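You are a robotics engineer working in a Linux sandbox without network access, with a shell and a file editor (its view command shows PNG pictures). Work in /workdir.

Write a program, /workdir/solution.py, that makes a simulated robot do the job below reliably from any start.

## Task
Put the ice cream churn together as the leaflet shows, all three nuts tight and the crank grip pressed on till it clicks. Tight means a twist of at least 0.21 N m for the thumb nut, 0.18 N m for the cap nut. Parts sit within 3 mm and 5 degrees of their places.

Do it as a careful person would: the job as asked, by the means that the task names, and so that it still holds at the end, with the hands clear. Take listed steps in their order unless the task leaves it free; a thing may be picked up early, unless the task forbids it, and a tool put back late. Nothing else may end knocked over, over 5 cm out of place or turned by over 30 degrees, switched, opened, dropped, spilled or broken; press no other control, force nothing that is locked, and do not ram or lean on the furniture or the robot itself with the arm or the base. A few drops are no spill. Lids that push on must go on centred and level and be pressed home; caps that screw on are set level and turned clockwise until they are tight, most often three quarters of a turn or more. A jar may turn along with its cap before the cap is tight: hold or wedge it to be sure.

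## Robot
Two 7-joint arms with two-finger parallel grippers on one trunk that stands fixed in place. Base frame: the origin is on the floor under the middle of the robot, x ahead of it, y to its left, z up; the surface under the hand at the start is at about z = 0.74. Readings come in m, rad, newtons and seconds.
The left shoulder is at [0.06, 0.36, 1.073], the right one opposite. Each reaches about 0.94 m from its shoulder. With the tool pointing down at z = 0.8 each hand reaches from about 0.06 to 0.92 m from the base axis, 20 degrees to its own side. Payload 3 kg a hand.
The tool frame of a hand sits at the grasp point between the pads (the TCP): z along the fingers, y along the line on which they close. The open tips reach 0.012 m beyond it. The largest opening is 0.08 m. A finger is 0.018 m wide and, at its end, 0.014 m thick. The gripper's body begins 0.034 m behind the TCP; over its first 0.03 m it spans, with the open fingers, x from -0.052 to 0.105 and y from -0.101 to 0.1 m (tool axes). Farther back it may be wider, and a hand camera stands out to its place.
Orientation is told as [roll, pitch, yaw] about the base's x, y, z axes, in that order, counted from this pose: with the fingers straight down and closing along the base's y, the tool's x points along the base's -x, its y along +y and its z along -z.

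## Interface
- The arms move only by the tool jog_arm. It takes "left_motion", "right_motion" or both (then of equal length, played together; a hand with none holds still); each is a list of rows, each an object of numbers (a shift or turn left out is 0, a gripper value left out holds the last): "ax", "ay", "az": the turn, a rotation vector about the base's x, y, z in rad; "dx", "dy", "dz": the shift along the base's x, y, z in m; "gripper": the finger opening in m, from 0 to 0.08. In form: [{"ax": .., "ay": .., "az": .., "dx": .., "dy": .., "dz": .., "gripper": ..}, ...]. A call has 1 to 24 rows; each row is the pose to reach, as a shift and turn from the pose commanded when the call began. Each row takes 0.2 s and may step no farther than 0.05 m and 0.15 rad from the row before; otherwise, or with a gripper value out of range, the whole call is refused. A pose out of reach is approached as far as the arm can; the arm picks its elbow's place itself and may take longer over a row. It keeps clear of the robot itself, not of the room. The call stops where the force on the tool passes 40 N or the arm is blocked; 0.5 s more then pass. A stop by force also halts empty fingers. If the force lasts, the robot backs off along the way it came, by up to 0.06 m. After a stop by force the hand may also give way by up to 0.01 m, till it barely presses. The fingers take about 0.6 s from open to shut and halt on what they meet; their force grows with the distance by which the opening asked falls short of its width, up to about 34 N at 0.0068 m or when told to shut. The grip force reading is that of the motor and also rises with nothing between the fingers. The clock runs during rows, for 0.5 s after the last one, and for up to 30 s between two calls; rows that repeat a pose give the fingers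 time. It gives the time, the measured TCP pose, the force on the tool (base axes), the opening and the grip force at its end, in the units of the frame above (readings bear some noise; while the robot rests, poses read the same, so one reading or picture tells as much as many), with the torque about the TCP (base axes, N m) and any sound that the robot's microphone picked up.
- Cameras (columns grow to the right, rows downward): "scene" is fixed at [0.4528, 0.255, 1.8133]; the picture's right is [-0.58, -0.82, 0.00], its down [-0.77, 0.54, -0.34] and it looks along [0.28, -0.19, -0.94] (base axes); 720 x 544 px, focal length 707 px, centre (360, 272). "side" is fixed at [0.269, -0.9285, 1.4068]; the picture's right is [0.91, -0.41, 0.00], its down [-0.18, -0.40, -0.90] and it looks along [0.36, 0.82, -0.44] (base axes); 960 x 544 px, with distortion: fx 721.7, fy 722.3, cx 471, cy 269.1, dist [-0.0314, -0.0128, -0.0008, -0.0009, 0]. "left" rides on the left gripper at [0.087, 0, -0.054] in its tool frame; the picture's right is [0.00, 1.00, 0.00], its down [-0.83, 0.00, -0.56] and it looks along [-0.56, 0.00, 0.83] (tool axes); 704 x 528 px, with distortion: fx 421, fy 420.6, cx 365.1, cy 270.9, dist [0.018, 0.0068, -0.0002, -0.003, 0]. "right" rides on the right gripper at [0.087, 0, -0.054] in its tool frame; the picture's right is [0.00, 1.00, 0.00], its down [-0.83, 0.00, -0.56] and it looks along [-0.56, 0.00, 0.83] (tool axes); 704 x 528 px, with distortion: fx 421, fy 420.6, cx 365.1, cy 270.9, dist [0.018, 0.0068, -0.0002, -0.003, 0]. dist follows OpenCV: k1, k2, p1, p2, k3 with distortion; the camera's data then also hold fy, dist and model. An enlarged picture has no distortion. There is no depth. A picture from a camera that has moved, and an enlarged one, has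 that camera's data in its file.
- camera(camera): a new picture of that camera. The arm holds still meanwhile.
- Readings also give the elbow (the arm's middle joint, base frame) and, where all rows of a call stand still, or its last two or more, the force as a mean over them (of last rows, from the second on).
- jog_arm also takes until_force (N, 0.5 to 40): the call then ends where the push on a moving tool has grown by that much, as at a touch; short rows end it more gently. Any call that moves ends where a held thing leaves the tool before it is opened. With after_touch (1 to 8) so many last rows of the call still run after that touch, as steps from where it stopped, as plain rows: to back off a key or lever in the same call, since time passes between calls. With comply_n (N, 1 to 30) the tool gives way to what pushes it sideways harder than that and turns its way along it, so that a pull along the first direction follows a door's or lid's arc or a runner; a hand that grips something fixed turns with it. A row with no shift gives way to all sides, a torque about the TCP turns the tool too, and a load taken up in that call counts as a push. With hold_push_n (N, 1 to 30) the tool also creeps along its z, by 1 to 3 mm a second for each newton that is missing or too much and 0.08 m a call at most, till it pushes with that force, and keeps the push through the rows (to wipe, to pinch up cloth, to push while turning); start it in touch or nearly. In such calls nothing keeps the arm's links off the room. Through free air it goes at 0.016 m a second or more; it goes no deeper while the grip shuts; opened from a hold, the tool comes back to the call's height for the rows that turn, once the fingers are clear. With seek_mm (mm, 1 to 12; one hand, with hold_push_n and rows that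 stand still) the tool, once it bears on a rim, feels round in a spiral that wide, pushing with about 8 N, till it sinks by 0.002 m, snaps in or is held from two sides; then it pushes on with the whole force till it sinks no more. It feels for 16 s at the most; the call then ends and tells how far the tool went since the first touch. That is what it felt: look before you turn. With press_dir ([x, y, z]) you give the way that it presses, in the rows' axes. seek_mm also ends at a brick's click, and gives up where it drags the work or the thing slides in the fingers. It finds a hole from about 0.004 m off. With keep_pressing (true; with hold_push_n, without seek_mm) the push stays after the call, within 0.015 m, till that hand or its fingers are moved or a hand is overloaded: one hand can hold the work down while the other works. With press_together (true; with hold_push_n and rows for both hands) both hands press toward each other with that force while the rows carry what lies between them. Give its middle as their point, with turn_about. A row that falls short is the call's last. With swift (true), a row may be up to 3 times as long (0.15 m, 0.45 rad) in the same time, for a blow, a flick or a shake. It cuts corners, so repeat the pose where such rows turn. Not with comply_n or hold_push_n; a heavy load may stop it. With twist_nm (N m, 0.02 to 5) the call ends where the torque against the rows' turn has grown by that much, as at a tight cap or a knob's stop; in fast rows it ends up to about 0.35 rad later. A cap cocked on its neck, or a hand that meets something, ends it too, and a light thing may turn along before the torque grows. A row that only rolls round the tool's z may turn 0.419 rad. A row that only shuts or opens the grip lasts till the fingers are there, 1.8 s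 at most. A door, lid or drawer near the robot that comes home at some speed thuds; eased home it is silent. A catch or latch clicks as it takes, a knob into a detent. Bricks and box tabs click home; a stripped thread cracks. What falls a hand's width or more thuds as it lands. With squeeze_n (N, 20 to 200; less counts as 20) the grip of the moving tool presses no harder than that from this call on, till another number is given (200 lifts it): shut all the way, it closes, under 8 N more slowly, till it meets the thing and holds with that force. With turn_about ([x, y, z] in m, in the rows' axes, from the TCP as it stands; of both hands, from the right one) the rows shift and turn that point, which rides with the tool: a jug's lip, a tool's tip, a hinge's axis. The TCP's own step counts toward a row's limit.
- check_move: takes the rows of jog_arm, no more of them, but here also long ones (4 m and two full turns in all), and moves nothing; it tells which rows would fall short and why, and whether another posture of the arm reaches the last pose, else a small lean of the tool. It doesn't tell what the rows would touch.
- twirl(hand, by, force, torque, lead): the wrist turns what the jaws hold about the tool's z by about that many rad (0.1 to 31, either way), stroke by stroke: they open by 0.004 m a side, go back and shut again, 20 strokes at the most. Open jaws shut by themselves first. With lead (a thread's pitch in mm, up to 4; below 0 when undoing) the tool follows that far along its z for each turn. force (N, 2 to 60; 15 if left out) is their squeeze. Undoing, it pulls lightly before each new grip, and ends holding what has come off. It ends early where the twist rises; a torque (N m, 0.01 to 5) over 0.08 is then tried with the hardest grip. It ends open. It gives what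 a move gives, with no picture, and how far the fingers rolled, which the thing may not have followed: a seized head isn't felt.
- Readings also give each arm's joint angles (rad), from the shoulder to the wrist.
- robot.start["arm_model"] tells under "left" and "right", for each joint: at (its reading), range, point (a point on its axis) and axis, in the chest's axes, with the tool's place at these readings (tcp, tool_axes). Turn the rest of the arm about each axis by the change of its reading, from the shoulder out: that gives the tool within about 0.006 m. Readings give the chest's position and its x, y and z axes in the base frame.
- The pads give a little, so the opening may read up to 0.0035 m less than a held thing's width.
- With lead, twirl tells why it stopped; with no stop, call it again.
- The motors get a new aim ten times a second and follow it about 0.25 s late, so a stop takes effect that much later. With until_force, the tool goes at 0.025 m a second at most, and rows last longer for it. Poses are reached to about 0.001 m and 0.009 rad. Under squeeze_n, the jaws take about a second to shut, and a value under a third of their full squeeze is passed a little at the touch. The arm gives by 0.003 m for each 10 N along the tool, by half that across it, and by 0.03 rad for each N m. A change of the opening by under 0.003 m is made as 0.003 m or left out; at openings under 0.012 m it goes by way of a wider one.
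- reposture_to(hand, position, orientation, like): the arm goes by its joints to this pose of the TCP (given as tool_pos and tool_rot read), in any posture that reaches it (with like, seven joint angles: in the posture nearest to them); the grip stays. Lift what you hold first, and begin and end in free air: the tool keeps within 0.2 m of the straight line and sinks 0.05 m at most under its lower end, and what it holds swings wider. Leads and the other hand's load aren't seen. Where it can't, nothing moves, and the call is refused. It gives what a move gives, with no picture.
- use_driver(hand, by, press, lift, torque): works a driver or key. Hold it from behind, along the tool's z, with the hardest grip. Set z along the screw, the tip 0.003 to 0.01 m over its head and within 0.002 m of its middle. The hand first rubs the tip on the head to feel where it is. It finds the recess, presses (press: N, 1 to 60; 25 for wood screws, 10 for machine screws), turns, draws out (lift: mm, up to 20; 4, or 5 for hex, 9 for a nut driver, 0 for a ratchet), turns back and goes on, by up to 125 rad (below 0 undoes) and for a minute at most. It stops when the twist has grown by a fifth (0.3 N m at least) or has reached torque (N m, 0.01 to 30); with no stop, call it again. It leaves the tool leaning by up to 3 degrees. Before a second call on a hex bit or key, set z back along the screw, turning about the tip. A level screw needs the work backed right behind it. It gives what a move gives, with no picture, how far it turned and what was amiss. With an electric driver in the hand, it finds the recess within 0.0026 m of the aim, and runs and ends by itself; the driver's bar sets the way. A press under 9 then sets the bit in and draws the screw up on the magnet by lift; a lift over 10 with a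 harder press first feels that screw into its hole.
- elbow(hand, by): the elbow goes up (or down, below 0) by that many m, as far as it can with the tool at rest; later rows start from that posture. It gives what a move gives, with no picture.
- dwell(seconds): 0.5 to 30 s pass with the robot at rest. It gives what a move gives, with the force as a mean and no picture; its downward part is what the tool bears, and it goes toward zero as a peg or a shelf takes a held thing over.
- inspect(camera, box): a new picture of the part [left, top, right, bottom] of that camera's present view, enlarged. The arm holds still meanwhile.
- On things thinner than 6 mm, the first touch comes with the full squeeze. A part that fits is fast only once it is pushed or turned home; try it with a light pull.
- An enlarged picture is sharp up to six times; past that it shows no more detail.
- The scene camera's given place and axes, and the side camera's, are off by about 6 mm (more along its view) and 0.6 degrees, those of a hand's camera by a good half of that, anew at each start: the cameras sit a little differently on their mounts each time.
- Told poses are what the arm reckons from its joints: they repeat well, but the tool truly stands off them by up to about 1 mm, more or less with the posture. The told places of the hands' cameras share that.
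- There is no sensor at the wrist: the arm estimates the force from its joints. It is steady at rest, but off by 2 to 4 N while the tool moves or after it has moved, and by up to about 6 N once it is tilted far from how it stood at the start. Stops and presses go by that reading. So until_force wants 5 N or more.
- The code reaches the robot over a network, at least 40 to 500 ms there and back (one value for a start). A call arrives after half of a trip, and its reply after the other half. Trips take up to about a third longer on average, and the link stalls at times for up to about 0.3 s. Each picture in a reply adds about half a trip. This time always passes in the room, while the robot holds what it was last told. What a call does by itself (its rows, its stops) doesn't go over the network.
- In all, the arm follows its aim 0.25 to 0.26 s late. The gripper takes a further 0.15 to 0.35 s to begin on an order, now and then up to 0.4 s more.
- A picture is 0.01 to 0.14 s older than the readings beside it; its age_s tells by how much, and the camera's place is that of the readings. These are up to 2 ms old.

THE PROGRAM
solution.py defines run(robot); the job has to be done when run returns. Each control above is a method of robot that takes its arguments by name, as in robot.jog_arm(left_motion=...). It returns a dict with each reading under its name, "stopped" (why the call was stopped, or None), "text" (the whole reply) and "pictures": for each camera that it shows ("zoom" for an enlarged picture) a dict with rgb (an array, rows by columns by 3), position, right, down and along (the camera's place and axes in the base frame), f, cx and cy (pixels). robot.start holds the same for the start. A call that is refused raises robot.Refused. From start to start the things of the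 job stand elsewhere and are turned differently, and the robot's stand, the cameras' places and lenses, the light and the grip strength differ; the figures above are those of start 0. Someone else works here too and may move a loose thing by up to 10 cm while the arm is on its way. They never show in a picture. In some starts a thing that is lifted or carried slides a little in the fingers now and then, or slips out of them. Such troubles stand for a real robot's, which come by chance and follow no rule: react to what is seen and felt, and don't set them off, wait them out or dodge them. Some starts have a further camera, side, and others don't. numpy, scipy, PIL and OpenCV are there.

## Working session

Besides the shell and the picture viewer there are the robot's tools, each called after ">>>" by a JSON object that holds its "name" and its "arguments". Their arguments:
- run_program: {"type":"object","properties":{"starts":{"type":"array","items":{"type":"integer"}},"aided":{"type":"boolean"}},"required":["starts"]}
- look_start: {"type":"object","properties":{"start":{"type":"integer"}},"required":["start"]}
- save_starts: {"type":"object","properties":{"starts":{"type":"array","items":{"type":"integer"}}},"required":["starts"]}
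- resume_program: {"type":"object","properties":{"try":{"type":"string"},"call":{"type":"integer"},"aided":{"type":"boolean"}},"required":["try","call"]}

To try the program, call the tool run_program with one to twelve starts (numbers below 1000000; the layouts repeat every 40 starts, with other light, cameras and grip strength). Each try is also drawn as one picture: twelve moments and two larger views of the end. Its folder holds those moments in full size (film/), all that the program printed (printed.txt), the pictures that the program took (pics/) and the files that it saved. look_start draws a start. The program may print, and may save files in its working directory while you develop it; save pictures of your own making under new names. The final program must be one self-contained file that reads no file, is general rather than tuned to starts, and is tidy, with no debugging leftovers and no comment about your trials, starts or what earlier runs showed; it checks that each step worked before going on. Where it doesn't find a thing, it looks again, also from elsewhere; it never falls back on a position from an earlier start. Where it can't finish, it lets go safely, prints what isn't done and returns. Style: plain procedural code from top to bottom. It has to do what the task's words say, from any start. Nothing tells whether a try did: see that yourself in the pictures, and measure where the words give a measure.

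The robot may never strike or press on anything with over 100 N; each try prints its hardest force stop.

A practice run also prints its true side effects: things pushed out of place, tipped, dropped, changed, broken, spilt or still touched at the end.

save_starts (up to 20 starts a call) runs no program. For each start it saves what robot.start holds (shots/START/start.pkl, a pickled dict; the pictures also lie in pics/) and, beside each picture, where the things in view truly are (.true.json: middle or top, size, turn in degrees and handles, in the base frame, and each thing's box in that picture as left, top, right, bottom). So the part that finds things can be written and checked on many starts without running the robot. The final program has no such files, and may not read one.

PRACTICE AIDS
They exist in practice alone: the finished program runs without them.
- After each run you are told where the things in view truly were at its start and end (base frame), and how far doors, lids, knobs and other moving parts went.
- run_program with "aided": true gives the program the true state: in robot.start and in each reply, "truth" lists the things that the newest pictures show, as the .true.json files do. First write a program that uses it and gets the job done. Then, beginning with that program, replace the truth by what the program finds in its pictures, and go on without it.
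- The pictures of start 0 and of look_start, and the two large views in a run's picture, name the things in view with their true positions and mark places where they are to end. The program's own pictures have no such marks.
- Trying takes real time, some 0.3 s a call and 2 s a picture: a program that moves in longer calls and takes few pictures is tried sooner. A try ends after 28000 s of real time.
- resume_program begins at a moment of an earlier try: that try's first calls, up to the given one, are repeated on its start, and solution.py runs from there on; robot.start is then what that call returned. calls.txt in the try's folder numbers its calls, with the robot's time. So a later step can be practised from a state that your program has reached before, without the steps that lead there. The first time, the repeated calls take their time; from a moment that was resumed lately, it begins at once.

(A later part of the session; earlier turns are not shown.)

```bash
cd /workdir; ls runs | tail -30; wc -l src/*.py; for s in 2 3 12 13; do echo "=== $s"; grep -E "Setback|FORCED|GAVE UP|EVENT|plan move|pick|NOT DONE|Not done" runs/026_start$s/printed.txt | cut -c1-220 | head -70; done
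```

```text
024_start13
024_start14
024_start16
024_start17
024_start2
024_start20
024_start3
024_start5
024_start6
024_start7
025_start0
025_start10
025_start12
025_start15
025_start18
025_start19
025_start21
025_start22
025_start3
025_start4
025_start8
025_start9
026_start12
026_start13
026_start16
026_start17
026_start2
026_start21
026_start3
026_start7
   56 src/10_geometry.py
  129 src/20_shapes.py
  165 src/30_fit.py
  144 src/35_find.py
  195 src/40_motion.py
  215 src/50_look.py
  236 src/60_plan.py
  168 src/70_handle.py
  312 src/80_steps.py
   61 src/90_run.py
 1681 total
=== 2
17 t34 pick canister 0.0039 [612.9 368.5 740.0 y0.0 t0.0] hand=left cost=-0.33 lean=0.0000 x=0.0000  ERR(0.9 -0.5 -0.0)
43 t80 pick dasher 0.0136 [754.4 317.5 744.0 y81.5 t0.0] hand=left cost=-0.46 lean=0.0000 x=0.0000  ERR(-0.6 -0.5 -0.0) -0.5
71 t129 pick lid 0.0304 [755.8 497.5 740.0 y0.0 t0.0] hand=left cost=-0.39 lean=0.0000 x=0.0000  ERR(-0.2 -0.5 -0.0)
115 t200 pick bridge 0.0318 [716.0 -14.2 740.0 y179.0 t0.0] hand=left cost=1.55 lean=0.0000 x=0.0600  ERR(-0.0 -0.2 -0.0) 0.0
143 t243 pick first nut 0.0000 [577.4 -64.6 740.0 y46.8 t0.0] hand=left cost=-0.38 lean=0.0000 x=0.0000  ERR(-0.6 -0.6 0.0) -0.2
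Setback while trying to tighten the first thumb nut: the fingers did not get hold of the first nut
168 t288 pick first nut 0.0275 [581.4 -147.5 740.0 y36.8 t0.0] hand=left cost=-0.26 lean=0.0000 x=0.0000  ERR(-0.6 -0.5 0.0) -0.2
  FORCED first nut
Setback while trying to tighten the first thumb nut: the first nut slipped out of the fingers
  EVENT the first nut slipped out of the fingers left [566.7 -133.5 949.9 y157.0 t0.2] right [469.7 -420.1 1030.2 y179.7 t0.2] tub [762.8 146.0 740.0 y-92.5 t0.0]
  EVENT truth first nut [0.557, -0.13, 0.747] yaw -123.0 tilt 0 [0.74, 0.755]
  EVENT truth first nut [0.687, -0.139, 0.747] yaw -87.0 tilt 0 [0.74, 0.755]
193 t337 pick first nut 0.0276 [556.4 -130.4 740.0 y26.2 t0.0] hand=left cost=-0.38 lean=0.0000 x=0.0000  ERR(-0.6 -0.4 -0.0) -0.8
210 t360 plan move second nut 0.49 right [660.0 -120.0 740.0 y62.9 t0.0]  ERR(-27.0 19.0 0.0) -0.1
218 t377 pick second nut 0.0275 [687.2 -138.1 740.0 y62.5 t0.0] hand=right cost=-0.28 lean=0.0000 x=0.0000  ERR(0.2 0.9 0.0) -0.5
  FORCED second nut
Setback while trying to tighten the second thumb nut: the second nut slipped out of the fingers
  EVENT the second nut slipped out of the fingers left [470.1 419.6 1030.0 y180.0 t0.2] right [687.0 -138.2 950.7 y-177.5 t0.4] tub [762.9 145.7 740.0 y-92.6 t0.0]
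  EVENT truth second nut [0.76, 0.05, 0.901] yaw -87.0 tilt 0 [0.894, 0.909]
  EVENT truth second nut [0.648, -0.192, 0.747] yaw 56.0 tilt 180 [0.74, 0.755]
237 t414 plan move second nut inf None None 
237 t414 plan move second nut inf None None 
237 t414 plan move second nut inf None None 
237 t414 plan move second nut 0.97 left [636.6 -193.0 756.0 y26.0 t72.8]  ERR(-11.4 -1.0 16.0) 0.0
244 t433 pick second nut 0.0275 [647.8 -192.0 755.0 y25.5 t0.0] hand=left cost=0.47 lean=0.82 x=-0.0000  ERR(-0.2 -0.0 15.0) -0.5
253 t449 plan move second nut inf None None 
253 t449 plan move second nut inf None None 
253 t449 plan move second nut inf None None 
253 t449 plan move second nut 0.92 right [638.7 -197.4 742.3 y26.2 t17.2]  ERR(-0.3 1.6 -10.7) -20.8
269 t483 pick second nut 0.0276 [630.6 -176.0 740.0 y20.2 t0.0] hand=right cost=0.20 lean=0.0000 x=0.0000  ERR(-0.4 1.0 0.0) 0.2
277 t495 plan move second nut 0.46 right [620.0 -160.0 740.0 y26.3 t0.0]  ERR(-19.0 40.0 -16.0) 0.3
286 t510 pick second nut 0.0276 [638.7 -196.5 740.0 y26.3 t0.0] hand=right cost=-0.42 lean=0.0000 x=0.0000  ERR(0.7 0.5 0.0) -0.7
302 t540 pick second nut 0.0275 [620.0 -161.7 740.0 y26.3 t0.0] hand=left cost=-0.26 lean=0.0000 x=0.0000  ERR(0.0 -0.7 -0.0) -0.7
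317 t563 plan move crank 3.41 right [680.0 -80.0 740.0 y-95.7 t0.0]  ERR(-140.7 -4.9 0.0) 0.3
327 t582 pick crank 0.0079 [820.4 -74.8 740.0 y-95.5 t0.0] hand=right cost=1.97 lean=0.15 x=0.0547  ERR(-0.3 0.4 -0.0) 0.5
  FORCED crank
Setback while trying to put on the crank: the crank slipped out of the fingers
  EVENT the crank slipped out of the fingers left [469.8 420.0 1029.9 y179.9 t0.3] right [815.2 -129.1 950.6 y-142.1 t0.2] tub [762.8 145.7 740.0 y-91.4 t0.0]
  EVENT truth crank [0.926, -0.179, 0.753] yaw 178.0 tilt 90 [0.736, 0.769]
346 t626 plan move crank inf None None 
346 t626 plan move crank inf None None 
346 t626 plan move crank inf None None 
346 t626 plan move crank inf None None 
346 t626 plan move crank inf None None 
346 t626 plan move grip 0.66 right [740.0 -220.0 740.0 y0.0 t0.0]  ERR(-74.0 -16.0 0.0)
353 t644 pick grip 0.0249 [814.5 -203.5 740.0 y0.0 t0.0] hand=right cost=-0.0245 lean=0.0000 x=0.0000  ERR(0.5 0.5 0.0)
  FORCED grip
Setback while trying to put on the crank: the grip slipped out of the fingers
  EVENT the grip slipped out of the fingers left [470.3 419.8 1030.5 y179.7 t0.2] right [721.2 -222.6 949.4 y-179.7 t0.2] tub [762.7 145.8 740.0 y-91.5 t0.0]
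  EVENT truth grip [0.73, -0.213, 0.752] yaw -119.0 tilt 87 [0.735, 0.769]
372 t685 plan move crank inf None None 
372 t685 plan move crank inf None None 
372 t685 plan move crank inf None None 
372 t685 plan move crank inf None None 
372 t685 plan move crank inf None None 
Setback while trying to put on the crank: neither hand can get at the crank
382 t712 plan move crank inf None None 
382 t712 plan move crank inf None None 
382 t712 plan move crank inf None None 
382 t712 plan move crank inf None None 
382 t712 plan move crank inf None None 
Setback while trying to put on the crank: neither hand can get at the crank
  GAVE UP crank
Setback while trying to put on the crank: no crank
  GAVE UP crank
Setback while trying to put on the crank: no crank
Not done: put on the crank; tighten the cap nut; fetch the grip
=== 3
14 t33 pick canister 0.0040 [615.3 373.8 740.0 y0.0 t0.0] hand=left cost=-0.33 lean=0.0000 x=0.0000  ERR(0.3 -0.2 -0.0)
40 t80 pick dasher 0.0137 [745.4 350.2 744.0 y82.8 t0.0] hand=left cost=-0.45 lean=0.0000 x=0.0000  ERR(0.4 -1.8 -0.0) -0.2
65 t128 pick lid 0.0313 [770.4 502.2 740.0 y0.0 t0.0] hand=left cost=-0.39 lean=0.0000 x=0.0000  ERR(0.4 0.2 -0.0)
107 t210 plan move bridge inf None None 
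107 t210 plan move second nut 3.39 right [580.0 -120.0 740.0 y-81.3 t0.0]  ERR(-48.0 9.0 0.0) 12.7
117 t242 pick second nut 0.0277 [735.7 24.1 740.0 y-0.8 t0.0] hand=right cost=1.89 lean=0.45 x=0.0000  ERR(0.7 1.1 0.0) -0.8
  FORCED second nut
Setback while trying to lay on the bridge: the second nut slipped out of the fingers
  EVENT the second nut slipped out of the fingers left [469.9 420.0 1029.6 y179.9 t0.2] right [735.5 24.2 951.1 y-126.7 t0.1] tub [757.7 169.9 740.0 y-89.4 t0.0]
  EVENT truth second nut [0.747, 0.004, 0.747] yaw -132.0 tilt 0 [0.74, 0.755]
  EVENT truth second nut [0.628, -0.129, 0.747] yaw -124.0 tilt 0 [0.74, 0.755]
136 t280 plan move bridge inf None None 
136 t280 plan move crank 3.34 right [760.0 -200.0 740.0 y-71.3 t0.0]  ERR(-121.3 -92.3 0.0) 39.7
146 t302 pick crank 0.0079 [880.8 -108.6 740.0 y-111.2 t0.0] hand=right cost=2.11 lean=0.45 x=0.0547  ERR(-0.5 -0.9 -0.0) -0.2
  FORCED crank
Setback while trying to lay on the bridge: the crank slipped out of the fingers
  EVENT the crank slipped out of the fingers left [470.7 419.9 1030.2 y-179.8 t0.2] right [821.7 -170.1 950.2 y-160.6 t0.3] tub [757.6 170.0 740.0 y-89.3 t0.0]
  EVENT truth crank [0.777, -0.134, 0.753] yaw -147.0 tilt 90 [0.736, 0.769]
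165 t340 plan move bridge inf None None 
165 t340 plan move cap nut 1.44 right [740.0 -200.0 740.0 y-88.5 t0.0]  ERR(54.0 -73.0 0.0) 22.5
173 t363 pick cap nut 0.0266 [687.3 -127.2 740.0 y69.5 t0.0] hand=right cost=1.00 lean=0.15 x=0.0000  ERR(1.3 -0.2 0.0) 0.5
  FORCED cap nut
Setback while trying to lay on the bridge: the cap nut slipped out of the fingers
  EVENT the cap nut slipped out of the fingers left [470.1 420.0 1030.1 y179.9 t0.2] right [687.2 -127.2 949.5 y127.3 t0.3] tub [757.8 169.1 740.0 y-89.1 t0.0]
  EVENT truth cap nut [0.732, -0.102, 0.75] yaw -10.0 tilt 180 [0.74, 0.761]
192 t400 plan move bridge inf None None 
192 t400 plan move first nut 0.40 left [600.0 -160.0 740.0 y26.6 t0.0]  ERR(-28.0 -31.0 0.0) 0.6
201 t419 pick first nut 0.0277 [627.6 -129.3 740.0 y26.5 t0.0] hand=left cost=-0.31 lean=0.0000 x=0.0000  ERR(-0.4 -0.3 -0.0) 0.5
  FORCED first nut
Setback while trying to lay on the bridge: the first nut slipped out of the fingers
  EVENT the first nut slipped out of the fingers left [612.2 -116.0 949.5 y146.5 t0.4] right [470.2 -420.2 1030.5 y179.9 t0.2] tub [757.8 169.4 740.0 y-89.3 t0.0]
  EVENT truth first nut [0.747, 0.004, 0.747] yaw -132.0 tilt 0 [0.74, 0.755]
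  EVENT truth first nut [-0.27, 1.245, 0.014] yaw 40.0 tilt 90 [-0.003, 0.032]
219 t452 plan move bridge inf None None 
Setback while trying to lay on the bridge: neither hand can get at the bridge
229 t474 plan move bridge inf None None 
Setback while trying to lay on the bridge: neither hand can get at the bridge
Not done: lay on the bridge; tighten the first thumb nut; tighten the second thumb nut; put on the crank; tighten the cap nut; fetch the grip
=== 12
14 t32 pick canister 0.0041 [624.1 347.0 740.0 y0.0 t0.0] hand=left cost=-0.34 lean=0.0000 x=0.0000  ERR(0.1 -0.0 -0.0)
41 t79 pick dasher 0.0136 [775.8 339.1 744.0 y77.9 t0.0] hand=left cost=-0.43 lean=0.0000 x=0.0000  ERR(-0.2 1.1 0.0) -0.1
66 t126 pick lid 0.0310 [754.5 470.4 740.0 y0.0 t0.0] hand=left cost=-0.38 lean=0.0000 x=0.0000  ERR(0.5 0.4 -0.0)
110 t200 pick bridge 0.0319 [675.7 -50.1 740.0 y-0.9 t0.0] hand=left cost=-0.0349 lean=0.0000 x=-0.0100  ERR(-2.3 0.9 -0.0) 0.1
137 t243 pick first nut 0.0278 [606.9 -106.7 740.0 y-2.2 t0.0] hand=left cost=-0.29 lean=0.0000 x=0.0000  ERR(-0.1 1.3 0.0) -0.2
  FORCED first nut
Setback while trying to tighten the first thumb nut: the first nut slipped out of the fingers
  EVENT the first nut slipped out of the fingers left [591.4 -93.1 950.3 y177.5 t0.2] right [469.8 -420.0 1030.3 y180.0 t0.1] tub [735.5 160.6 740.0 y-87.3 t0.0]
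  EVENT truth first nut [0.562, -0.097, 0.754] yaw -102.0 tilt 90 [0.736, 0.772]
  EVENT truth first nut [0.636, -0.196, 0.747] yaw -74.0 tilt 0 [0.74, 0.755]
163 t296 plan move first nut inf None None 
163 t296 plan move first nut inf None None 
163 t296 plan move first nut inf None None 
163 t296 plan move first nut 0.93 left [621.1 -97.3 742.3 y-21.9 t17.2]  ERR(59.1 -0.3 6.3) -9.9
173 t318 pick first nut 0.0270 [570.8 -98.2 752.2 y-102.2 t90.0] hand=left cost=0.27 lean=0.85 x=0.0000  ERR(8.8 -1.2 16.2) 29.8
191 t348 pick first nut 0.0278 [623.7 -94.6 740.0 y-12.8 t0.0] hand=left cost=0.0259 lean=0.0000 x=0.0000  ERR(0.7 0.4 -0.0) -0.8
208 t371 plan move second nut 0.88 right [620.0 -160.0 740.0 y16.0 t0.0]  ERR(-16.0 36.0 -0.0) -0.0
218 t390 pick second nut 0.0278 [636.5 -196.5 740.0 y16.0 t0.0] hand=right cost=-0.0368 lean=0.15 x=0.0000  ERR(0.5 -0.5 -0.0) -0.0
  FORCED second nut
Setback while trying to tighten the second thumb nut: the second nut slipped out of the fingers
  EVENT the second nut slipped out of the fingers left [470.4 419.7 1030.2 y179.7 t0.2] right [636.7 -195.8 949.2 y-165.1 t0.1] tub [735.2 160.7 740.0 y-87.3 t0.0]
  EVENT truth second nut [0.741, 0.064, 0.901] yaw -41.0 tilt 0 [0.894, 0.909]
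  EVENT truth second nut [0.627, -0.189, 0.747] yaw -79.0 tilt 0 [0.74, 0.755]
237 t428 plan move second nut 0.63 right [600.0 -180.0 740.0 y9.9 t0.0]  ERR(-27.0 9.0 0.0) -1.1
244 t446 pick second nut 0.0278 [626.5 -189.8 740.0 y9.6 t0.0] hand=right cost=-0.21 lean=0.0000 x=0.0000  ERR(-0.5 -0.8 -0.0) -1.4
263 t478 pick second nut 0.0278 [601.2 -178.8 740.0 y11.2 t0.0] hand=left cost=-0.28 lean=0.0000 x=0.0000  ERR(1.2 0.2 0.0) -0.8
287 t511 plan move crank 2.79 right [660.0 -100.0 740.0 y146.7 t0.0]  ERR(-140.4 48.0 0.0) -120.3
297 t531 pick crank 0.0078 [800.8 -150.1 740.0 y-93.3 t0.0] hand=right cost=1.44 lean=0.0000 x=0.0547  ERR(0.5 -2.0 -0.0) -0.3
  FORCED crank
Setback while trying to put on the crank: the crank slipped out of the fingers
  EVENT the crank slipped out of the fingers left [469.9 419.6 1029.9 y-179.9 t0.2] right [797.5 -204.6 949.7 y-63.4 t0.3] tub [735.1 161.2 740.0 y-86.5 t0.0]
  EVENT truth crank [0.801, -0.108, 0.759] yaw -90.0 tilt 0 [0.74, 0.777]
316 t576 plan move crank 2.96 right [680.0 -60.0 740.0 y149.5 t0.0]  ERR(-121.0 22.0 0.0) -120.5
326 t599 pick crank 0.0081 [800.6 -83.7 740.0 y-90.4 t0.0] hand=right cost=1.73 lean=0.15 x=0.0547  ERR(-0.4 -1.7 -0.0) -0.4
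346 t641 pick crank 0.0270 [681.1 -60.2 740.0 y148.2 t0.0] hand=left cost=0.0379 lean=0.0000 x=0.0000  ERR(1.0 0.6 -0.0) 0.2
366 t674 plan move cap nut 0.99 right [680.0 -100.0 740.0 y-45.8 t0.0]  ERR(-31.0 16.0 0.0) 20.2
375 t694 pick cap nut 0.0264 [711.0 -116.3 740.0 y-5.4 t0.0] hand=right cost=-0.0678 lean=0.15 x=0.0000  ERR(0.0 -0.3 -0.0) 0.6
  FORCED cap nut
Setback while trying to tighten the cap nut: the cap nut slipped out of the fingers
  EVENT the cap nut slipped out of the fingers left [469.6 419.7 1029.7 y180.0 t0.4] right [644.9 -140.9 950.4 y-61.9 t0.1] tub [735.1 161.4 740.0 y-86.6 t0.0]
  EVENT truth cap nut [0.643, -0.138, 0.75] yaw -115.0 tilt 0 [0.74, 0.761]
405 t750 pick cap nut 0.0264 [643.9 -137.7 740.0 y-24.9 t0.0] hand=left cost=-0.24 lean=0.0000 x=0.0000  ERR(0.9 0.3 0.0) 0.1
422 t774 plan move grip 0.53 right [640.0 -140.0 740.0 y0.0 t0.0]  ERR(-59.0 45.0 0.0)
431 t793 pick grip 0.0246 [699.3 -185.7 740.0 y0.0 t0.0] hand=right cost=-0.28 lean=0.0000 x=0.0000  ERR(0.3 -0.7 -0.0)
  FORCED grip
Setback while trying to fetch the grip: the grip slipped out of the fingers
  EVENT the grip slipped out of the fingers left [469.7 419.7 1029.7 y-179.9 t0.2] right [699.1 -185.4 949.8 y-179.9 t0.2] tub [735.1 161.4 740.0 y-86.7 t0.0]
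  EVENT truth grip [0.722, -0.173, 0.752] yaw -73.0 tilt 87 [0.733, 0.771]
450 t830 plan move grip 2.49 right [700.0 -180.0 740.0 y30.1 t0.0]  ERR(-22.0 -7.0 7.0)
455 t844 plan move grip inf None None 
455 t844 plan move grip 1.49 right [698.5 -177.5 741.0 y30.2 t5.7]  ERR(-23.5 -4.5 8.0)
460 t854 pick grip 0.0000 [700.9 -180.5 751.3 y110.1 t87.0] hand=right cost=1.08 lean=0.32 x=0.0000  ERR(-21.1 -7.5 18.3)
Setback while trying to fetch the grip: the fingers did not get hold of the grip
Setback while trying to fetch the grip: the right arm did not get where it was sent (out of reach)
Setback while trying to fetch the grip: the right arm did not get where it was sent (out of reach)
  GAVE UP grip
Setback while clearing the hands: the right arm did not get where it was sent (out of reach)
Setback while clearing the hands: the right arm did not get where it was sent (out of reach)
=== 13
14 t38 pick tub 0.0104 [733.0 151.0 740.0 y-91.9 t0.0] hand=left cost=1.27 lean=0.15 x=-0.0208  ERR(0.0 -2.0 0.0) 0.1
29 t68 pick canister 0.0041 [634.6 350.0 740.0 y-0.0 t0.0] hand=left cost=-0.33 lean=0.0000 x=0.0000  ERR(-0.4 -0.0 -0.0)
55 t119 pick dasher 0.0136 [763.7 351.2 744.0 y76.8 t0.0] hand=left cost=-0.43 lean=0.0000 x=0.0000  ERR(-0.3 0.2 -0.0) -0.2
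83 t174 pick lid 0.0307 [735.2 508.3 740.0 y0.0 t0.0] hand=left cost=-0.39 lean=0.0000 x=0.0000  ERR(0.2 0.3 -0.0)
126 t259 pick bridge 0.0319 [754.6 -1.5 740.0 y1.0 t0.0] hand=left cost=2.63 lean=0.15 x=-0.0600  ERR(1.6 0.5 -0.0) 0.0
154 t310 pick first nut 0.0275 [631.4 -70.1 740.0 y19.2 t0.0] hand=left cost=-0.33 lean=0.0000 x=0.0000  ERR(0.4 -0.1 -0.0) 0.2
  FORCED first nut
Setback while trying to tighten the first thumb nut: the first nut slipped out of the fingers
  EVENT the first nut slipped out of the fingers left [616.0 -57.8 949.2 y139.0 t0.2] right [469.9 -420.0 1030.2 y180.0 t0.0] tub [764.8 173.4 740.0 y-87.0 t0.0]
  EVENT truth first nut [0.6, -0.058, 0.75] yaw -78.0 tilt 33 [0.734, 0.767]
  EVENT truth first nut [0.575, -0.055, 0.747] yaw -56.0 tilt 0 [0.74, 0.755]
178 t361 plan move first nut 1.44 left [620.0 -60.0 740.0 y179.8 t0.0]  ERR(20.0 -2.0 6.0) -12.2
187 t381 pick first nut 0.0270 [602.7 -57.6 740.0 y12.2 t0.0] hand=left cost=1.54 lean=0.0000 x=0.0000  ERR(2.7 0.4 6.0) 0.2
208 t418 pick first nut 0.0275 [632.1 -60.1 740.0 y2.8 t0.0] hand=left cost=-0.22 lean=0.0000 x=0.0000  ERR(0.1 0.9 -0.0) -0.2
234 t462 pick second nut 0.0275 [574.9 -54.7 740.0 y-25.2 t0.0] hand=left cost=-0.46 lean=0.0000 x=0.0000  ERR(-0.1 0.3 -0.0) -0.2
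  FORCED second nut
Setback while trying to tighten the second thumb nut: the second nut slipped out of the fingers
  EVENT the second nut slipped out of the fingers left [575.4 -55.2 949.7 y94.6 t0.2] right [469.9 -420.2 1029.8 y180.0 t0.0] tub [764.7 173.4 740.0 y-87.1 t0.0]
  EVENT truth second nut [0.77, 0.077, 0.901] yaw 33.0 tilt 0 [0.894, 0.909]
  EVENT truth second nut [0.58, -0.049, 0.747] yaw -39.0 tilt 0 [0.74, 0.755]
261 t518 pick second nut 0.0275 [580.1 -48.3 740.0 y-9.3 t0.0] hand=left cost=-0.46 lean=0.0000 x=0.0000  ERR(0.1 0.7 -0.0) -0.3
279 t547 plan move crank 2.57 right [680.0 -80.0 740.0 y-166.4 t0.0]  ERR(-102.2 71.1 0.0) -80.4
289 t568 pick crank 0.0078 [782.3 -151.2 740.0 y-86.3 t0.0] hand=right cost=1.33 lean=0.0000 x=0.0547  ERR(0.2 -0.1 -0.0) -0.3
  FORCED crank
Setback while trying to put on the crank: the crank slipped out of the fingers
  EVENT the crank slipped out of the fingers left [470.1 420.5 1030.0 y-179.8 t0.2] right [785.9 -205.6 950.8 y-116.2 t0.2] tub [764.5 173.6 740.0 y-87.1 t0.0]
  EVENT truth crank [0.782, -0.107, 0.759] yaw -106.0 tilt 0 [0.74, 0.777]
308 t614 plan move crank 2.53 right [680.0 -80.0 740.0 y173.6 t0.0]  ERR(-109.2 2.0 0.0) -80.4
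319 t641 pick crank 0.0078 [789.5 -82.2 740.0 y-106.1 t0.0] hand=right cost=1.32 lean=0.0000 x=0.0547  ERR(0.3 -0.2 -0.0) -0.1
338 t683 pick crank 0.0270 [681.5 -78.7 740.0 y172.9 t0.0] hand=left cost=-0.0387 lean=0.0000 x=0.0000  ERR(0.7 0.4 -0.0) -0.1
358 t720 plan move cap nut 0.56 right [720.0 -40.0 740.0 y58.5 t0.0]  ERR(-10.0 25.0 0.0) -0.5
368 t741 pick cap nut 0.0264 [730.1 -64.0 740.0 y59.1 t0.0] hand=right cost=-0.46 lean=0.0000 x=0.0000  ERR(0.1 1.0 -0.0) 0.1
  FORCED cap nut
Setback while trying to tighten the cap nut: the cap nut slipped out of the fingers
  EVENT the cap nut slipped out of the fingers left [470.6 420.0 1030.0 y179.8 t0.3] right [624.7 -110.0 949.9 y-121.1 t0.4] tub [764.3 173.6 740.0 y-87.0 t0.0]
  EVENT truth cap nut [0.591, -0.003, 0.754] yaw 27.0 tilt 90 [0.74, 0.767]
389 t785 plan move cap nut inf None None 
389 t785 plan move cap nut inf None None 
389 t785 plan move cap nut 1.06 right [619.2 1.5 742.4 y29.0 t11.5]  ERR(28.2 4.5 2.4) -28.0
400 t809 pick cap nut 0.0264 [586.8 5.7 752.5 y28.1 t90.0] hand=right cost=0.47 lean=0.45 x=-0.0000  ERR(-4.2 8.7 12.5) -28.9
419 t847 pick cap nut 0.0264 [618.1 2.4 740.0 y28.1 t0.0] hand=left cost=-0.44 lean=0.0000 x=0.0000  ERR(0.1 -1.6 0.0) 1.1
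Setback while trying to tighten the cap nut: the cap nut does not go to its place
545 t1048 pick cap nut 0.0264 [618.0 1.5 740.0 y26.6 t0.0] hand=left cost=-0.43 lean=0.0000 x=0.0000  ERR(-0.0 -2.5 0.0) -0.4
Setback while trying to tighten the cap nut: the cap nut does not go to its place
Setback while trying to tighten the cap nut: the cap nut does not go to its place
  GAVE UP cap nut
762 t1366 plan move grip 1.84 right [720.0 -40.0 740.0 y0.0 t0.0]  ERR(-120.0 114.0 0.0)
776 t1398 pick grip 0.0244 [898.3 -157.1 740.0 y0.0 t0.0] hand=right cost=3.14 lean=0.75 x=0.0000  ERR(0.3 -0.1 -0.0)
  FORCED grip
Setback while trying to fetch the grip: the grip slipped out of the fingers
  EVENT the grip slipped out of the fingers left [470.1 419.9 1029.7 y-179.9 t0.1] right [846.1 -170.7 909.7 y5.1 t9.2] tub [764.6 173.3 740.0 y-87.1 t0.0]
Setback while trying to fetch the grip: the right arm did not get where it was sent (out of reach)
  EVENT truth grip [0.813, -0.153, 0.752] yaw 27.0 tilt 87 [0.733, 0.771]
800 t1451 plan move grip 2.00 right [760.0 -180.0 740.0 y45.1 t0.0]  ERR(-53.0 -27.0 7.0)
807 t1470 pick grip 0.0235 [822.9 -172.9 751.3 y-155.0 t87.0] hand=right cost=1.31 lean=0.48 x=0.0000  ERR(9.9 -19.9 18.3)
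816 t1490 plan move grip 0.91 right [680.0 -100.0 740.0 y45.0 t0.0]  ERR(-80.0 81.0 -19.0)
826 t1510 pick grip 0.0249 [759.7 -179.3 740.0 y0.0 t0.0] hand=right cost=-0.39 lean=0.0000 x=0.0000  ERR(0.7 -0.3 -0.0)
845 t1548 pick grip 0.0241 [679.7 -100.2 740.0 y44.7 t0.0] hand=left cost=0.0179 lean=0.0000 x=0.0000  ERR(-0.3 0.8 -0.0)
```

```bash
cd /workdir; cat src/10_geometry.py src/20_shapes.py
```

```text
"""Puts the ice cream churn together as its leaflet shows.

The left arm assembles. The right arm brings over what the left cannot reach
and holds the crank while the cap nut is tightened. Parts are found by fitting
the edges of their known shapes to the pictures of the hand cameras.
"""
import itertools

import cv2
import numpy as np
from scipy.spatial import ConvexHull, cKDTree
from scipy.spatial.transform import Rotation

# ---------------------------------------------------------------- frames

TABLE = 0.74
DOWN = np.diag([-1.0, 1.0, -1.0, 1.0])
inv = np.linalg.inv
norm = np.linalg.norm


def frame(position=(0, 0, 0), turn=(0, 0, 0)):
    pose = np.eye(4)
    pose[:3, :3] = Rotation.from_rotvec(turn).as_matrix()
    pose[:3, 3] = position
    return pose


def upright(x, y, z, yaw=0.0):
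    return frame((x, y, z), (0, 0, yaw))


def apply(pose, points):
    return np.asarray(points, float) @ pose[:3, :3].T + pose[:3, 3]


def turn_of(pose):
    return Rotation.from_matrix(pose[:3, :3]).as_rotvec()


def yaw_of(pose):
    return np.arctan2(pose[1, 0], pose[0, 0])


def roll_of(pose):
    return np.arctan2(pose[2, 1], pose[2, 2])


def shifted(pose, dx=0.0, dy=0.0, dz=0.0):
    return frame((dx, dy, dz)) @ pose


def wrap(angle, period=2 * np.pi):
    return (angle + period / 2) % period - period / 2


# ---------------------------------------------------------------- shapes of the parts (given in mm)
# A part's frame has its origin under its middle, z up and x along its length.


def loop(corners, z):
    corners = np.vstack([corners, corners[:1]])
    return np.c_[corners, np.full(len(corners), z)] / 1000


def circle(radius, z, x=0.0, sides=36, lobes=0.0):
    angles = np.arange(sides) * 2 * np.pi / sides
    radii = radius + lobes * np.cos(6 * angles)
    return loop(np.c_[x + radii * np.cos(angles), radii * np.sin(angles)], z)


def oblong(half_x, half_y, z, x=0.0, cut=0.01):
    half = np.array([(half_x, cut - half_y), (half_x, half_y - cut), (half_x - cut, half_y), (cut - half_x, half_y)])
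    return loop(np.vstack([half, -half]) + (x, 0), z)


def turned(profile, x=0.0, sides=24):
    return [circle(radius, z, x, sides) for radius, z in profile]


def spaced(lines, count):
    """So many points, evenly spread along the lines, with their tangents."""
    starts = np.vstack([line[:-1] for line in lines])
    spans = np.vstack([np.diff(line, axis=0) for line in lines])
    lengths = norm(spans, axis=1) + 1e-9
    ends = np.cumsum(lengths)
    along = (np.arange(count) + 0.5) * ends[-1] / count
    index = np.searchsorted(ends, along)
    tangents = spans[index] / lengths[index, None]
    return starts[index] + spans[index] - tangents * (ends[index] - along)[:, None], tangents


def solid(rings):
    corners = np.vstack(rings)
    return corners, np.unique(ConvexHull(corners).equations.round(7), axis=0)


def shape(bodies=(), lines=(), masks=()):
    """bodies are convex stacks of rings that show their outline, masks only hide, lines are further edges."""
    rings = []
    for body in (*bodies, *masks):
        for low, high in zip(body, body[1:]):
            count = int(abs(high[0, 2] - low[0, 2]) / 0.008) + 2
            rings += [low + (high - low) * share for share in np.linspace(0, 1, count)]
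    length = sum(norm(np.diff(ring, axis=0), axis=1).sum() for ring in rings)
    return dict(solids=[solid(body) for body in bodies], masks=[solid(body) for body in masks],
                lines=list(lines), cloud=spaced(rings, int(length / 0.004) + 1)[0] if rings else None)


STUD_X = 0.096
PIN_X = 0.0547


def crank_plate(z):
    head, end = circle(13.8, z, 0, 12)[3:10], circle(10.9, z, 54.5, 12)[[9, 10, 11, 0, 1, 2, 3]]
    return np.vstack([head, end, head[:1]])


def tub_shape():
    bodies = [turned([(78, 0), (86, 96.8)], sides=48)]
    for x in (-96, 96):
        bodies += [[oblong(12, 12, z, x, 1) for z in (59, 136)], turned([(3, 136), (3, 160), (2, 162)], x, 12)]
    return shape(bodies, [circle(86, 96.8, sides=48), circle(76, 96.8, sides=48)])


def dasher_shape(foot, sides=()):
    bodies = [turned([(7, foot), (7, 132)]), [oblong(4.3, 4.3, z) for z in (132, 141)],
              turned([(3, 141), (3, 151), (2, 153)], sides=12)]
    for side in sides:
        bodies.append([oblong(4.2, 2.5, z, side * 33.8) for z in (20, 81)])
        bodies += [[oblong(12, 2.5, z + up, side * 18.5) for up in (0, 8.5)] for z in (20, 46.2, 72.5)]
    return shape(bodies, [circle(7, 132), oblong(4.3, 4.3, 141)], [turned([(5, 0), (5, foot)], sides=12)])


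THUMB_NUT = shape(masks=[[circle(12.5, z, lobes=0.95) for z in (4.3, 15)], turned([(8, 0), (8, 4.3)])],
                  lines=[circle(13.1, 14.7, lobes=0.95), circle(13.1, 4.3, lobes=0.95), circle(3.35, 15, lobes=0.25),
                         circle(8, 0), circle(3.35, 0, lobes=0.25)])
CRANK_PLATE = [crank_plate(0), crank_plate(11.5)]
CRANK_PIN = turned([(4, 11.5), (4, 34.6), (2.9, 37)], 54.7, 12)
CANISTER_WALL = turned([(44.9, 0), (44.9, 100)], sides=48)
BRIDGE_HOLES = shape(lines=[circle(8.2, 12), circle(3.75, 12, -96), circle(3.75, 12, 96)])
SHAPES = {
    "tub": tub_shape(),
    "canister": shape(masks=[CANISTER_WALL], lines=[circle(44.9, 100, sides=48), circle(42.4, 100, sides=48)]),
    "dasher": dasher_shape(19, (-1, 1)),
    "stand": shape([turned([(40, 0), (40, 21), (8, 21)], sides=36)], [circle(40, 21)]),
    "lid": shape([turned([(47, 6.6), (47, 10.1)], sides=48), turned([(15.7, 10.1), (15.7, 25)])],
                 [circle(15.7, 25), circle(7.6, 25)]),
    "bridge": shape([[oblong(112, 16, z, cut=6) for z in (0.5, 12)]], [oblong(112, 16, 12, cut=6)] + BRIDGE_HOLES["lines"]),
    "first nut": THUMB_NUT,
    "second nut": THUMB_NUT,
    "crank": shape([CRANK_PLATE, CRANK_PIN], [crank_plate(11.5), oblong(4.75, 4.75, 11.5), oblong(4.75, 4.75, 0)]),
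    "cap nut": shape([[circle(12.8, 0, lobes=0.95), circle(12.8, 17, lobes=0.95), circle(4, 21)]],
                     [circle(12.8, 17, lobes=0.95)]),
    "grip": shape([turned([(10.4, 0), (10.4, 16)]), turned([(9.8, 8), (12.9, 30.5), (12, 41.6), (9.6, 44.5), (6.5, 46)])]),
}
FULL_CANISTER = shape([CANISTER_WALL], SHAPES["canister"]["lines"] + CANISTER_WALL[:1])
COLLAR = dict(THUMB_NUT, lines=[circle(8, 0)])
# The details that tell which way round a toppled part lies.
TELLTALES = {"canister": shape(masks=[CANISTER_WALL], lines=[circle(42.4, 100, sides=48)]), "first nut": COLLAR,
             "second nut": COLLAR, "crank": shape([CRANK_PIN], masks=[CRANK_PLATE])}
SHAFT = dasher_shape(110)
STUD = shape([turned([(3, 148), (3, 160), (2, 162)], sides=12)], [circle(2, 162)])

PAD_EDGES = np.array([[(5.9, 40, 11.7), (5.9, 50.3, 11.7)], [(8.5, 40, -5), (8.5, 49.3, -5)],
                      [(-8.5, 40, -5), (-8.5, 48, -5)], [(-8.5, 40, -5), (-8.5, 40, 1)],
                      [(8.5, 49.3, -5), (8.5, 49.3, 9)], [(8.5, 48, -5), (-8.5, 48, -5)],
                      [(8.5, 54, -5), (8.5, 54, 9)]]) / 1000
OPEN_PADS = shape(lines=[edge * (1, side, 1) for edge in PAD_EDGES for side in (-1, 1)])


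def hand_boxes(opening):
    """Lower and upper corners, in the tool's frame, of the fingers (first four), body, camera and wrist."""
    inner = 500 * opening
    finger = np.array([[(-9, inner, -5), (9, inner + 14, 12)], [(-11, inner + 8, -34), (11, inner + 27, -5)]])
    rest = np.array([[(-23, -102, -100), (23, 102, -34)], [(-30, -65, -100), (30, 65, -50)],
                     [(-53, -28, -100), (-30, 28, -45)], [(23, -17, -90), (94, 17, -34)], [(94, -17, -90), (108, 17, -46)],
                     [(-37, -100, -155), (37, 100, -100)], [(-48, -48, -260), (48, 48, -100)]])
    return np.sort(np.vstack([finger, finger * (1, -1, 1), rest]), axis=1) / 1000


def box_corners(boxes):
    return np.array([[(box[i, 0], box[j, 1], box[k, 2]) for i, j, k in np.ndindex(2, 2, 2)] for box in boxes])
```

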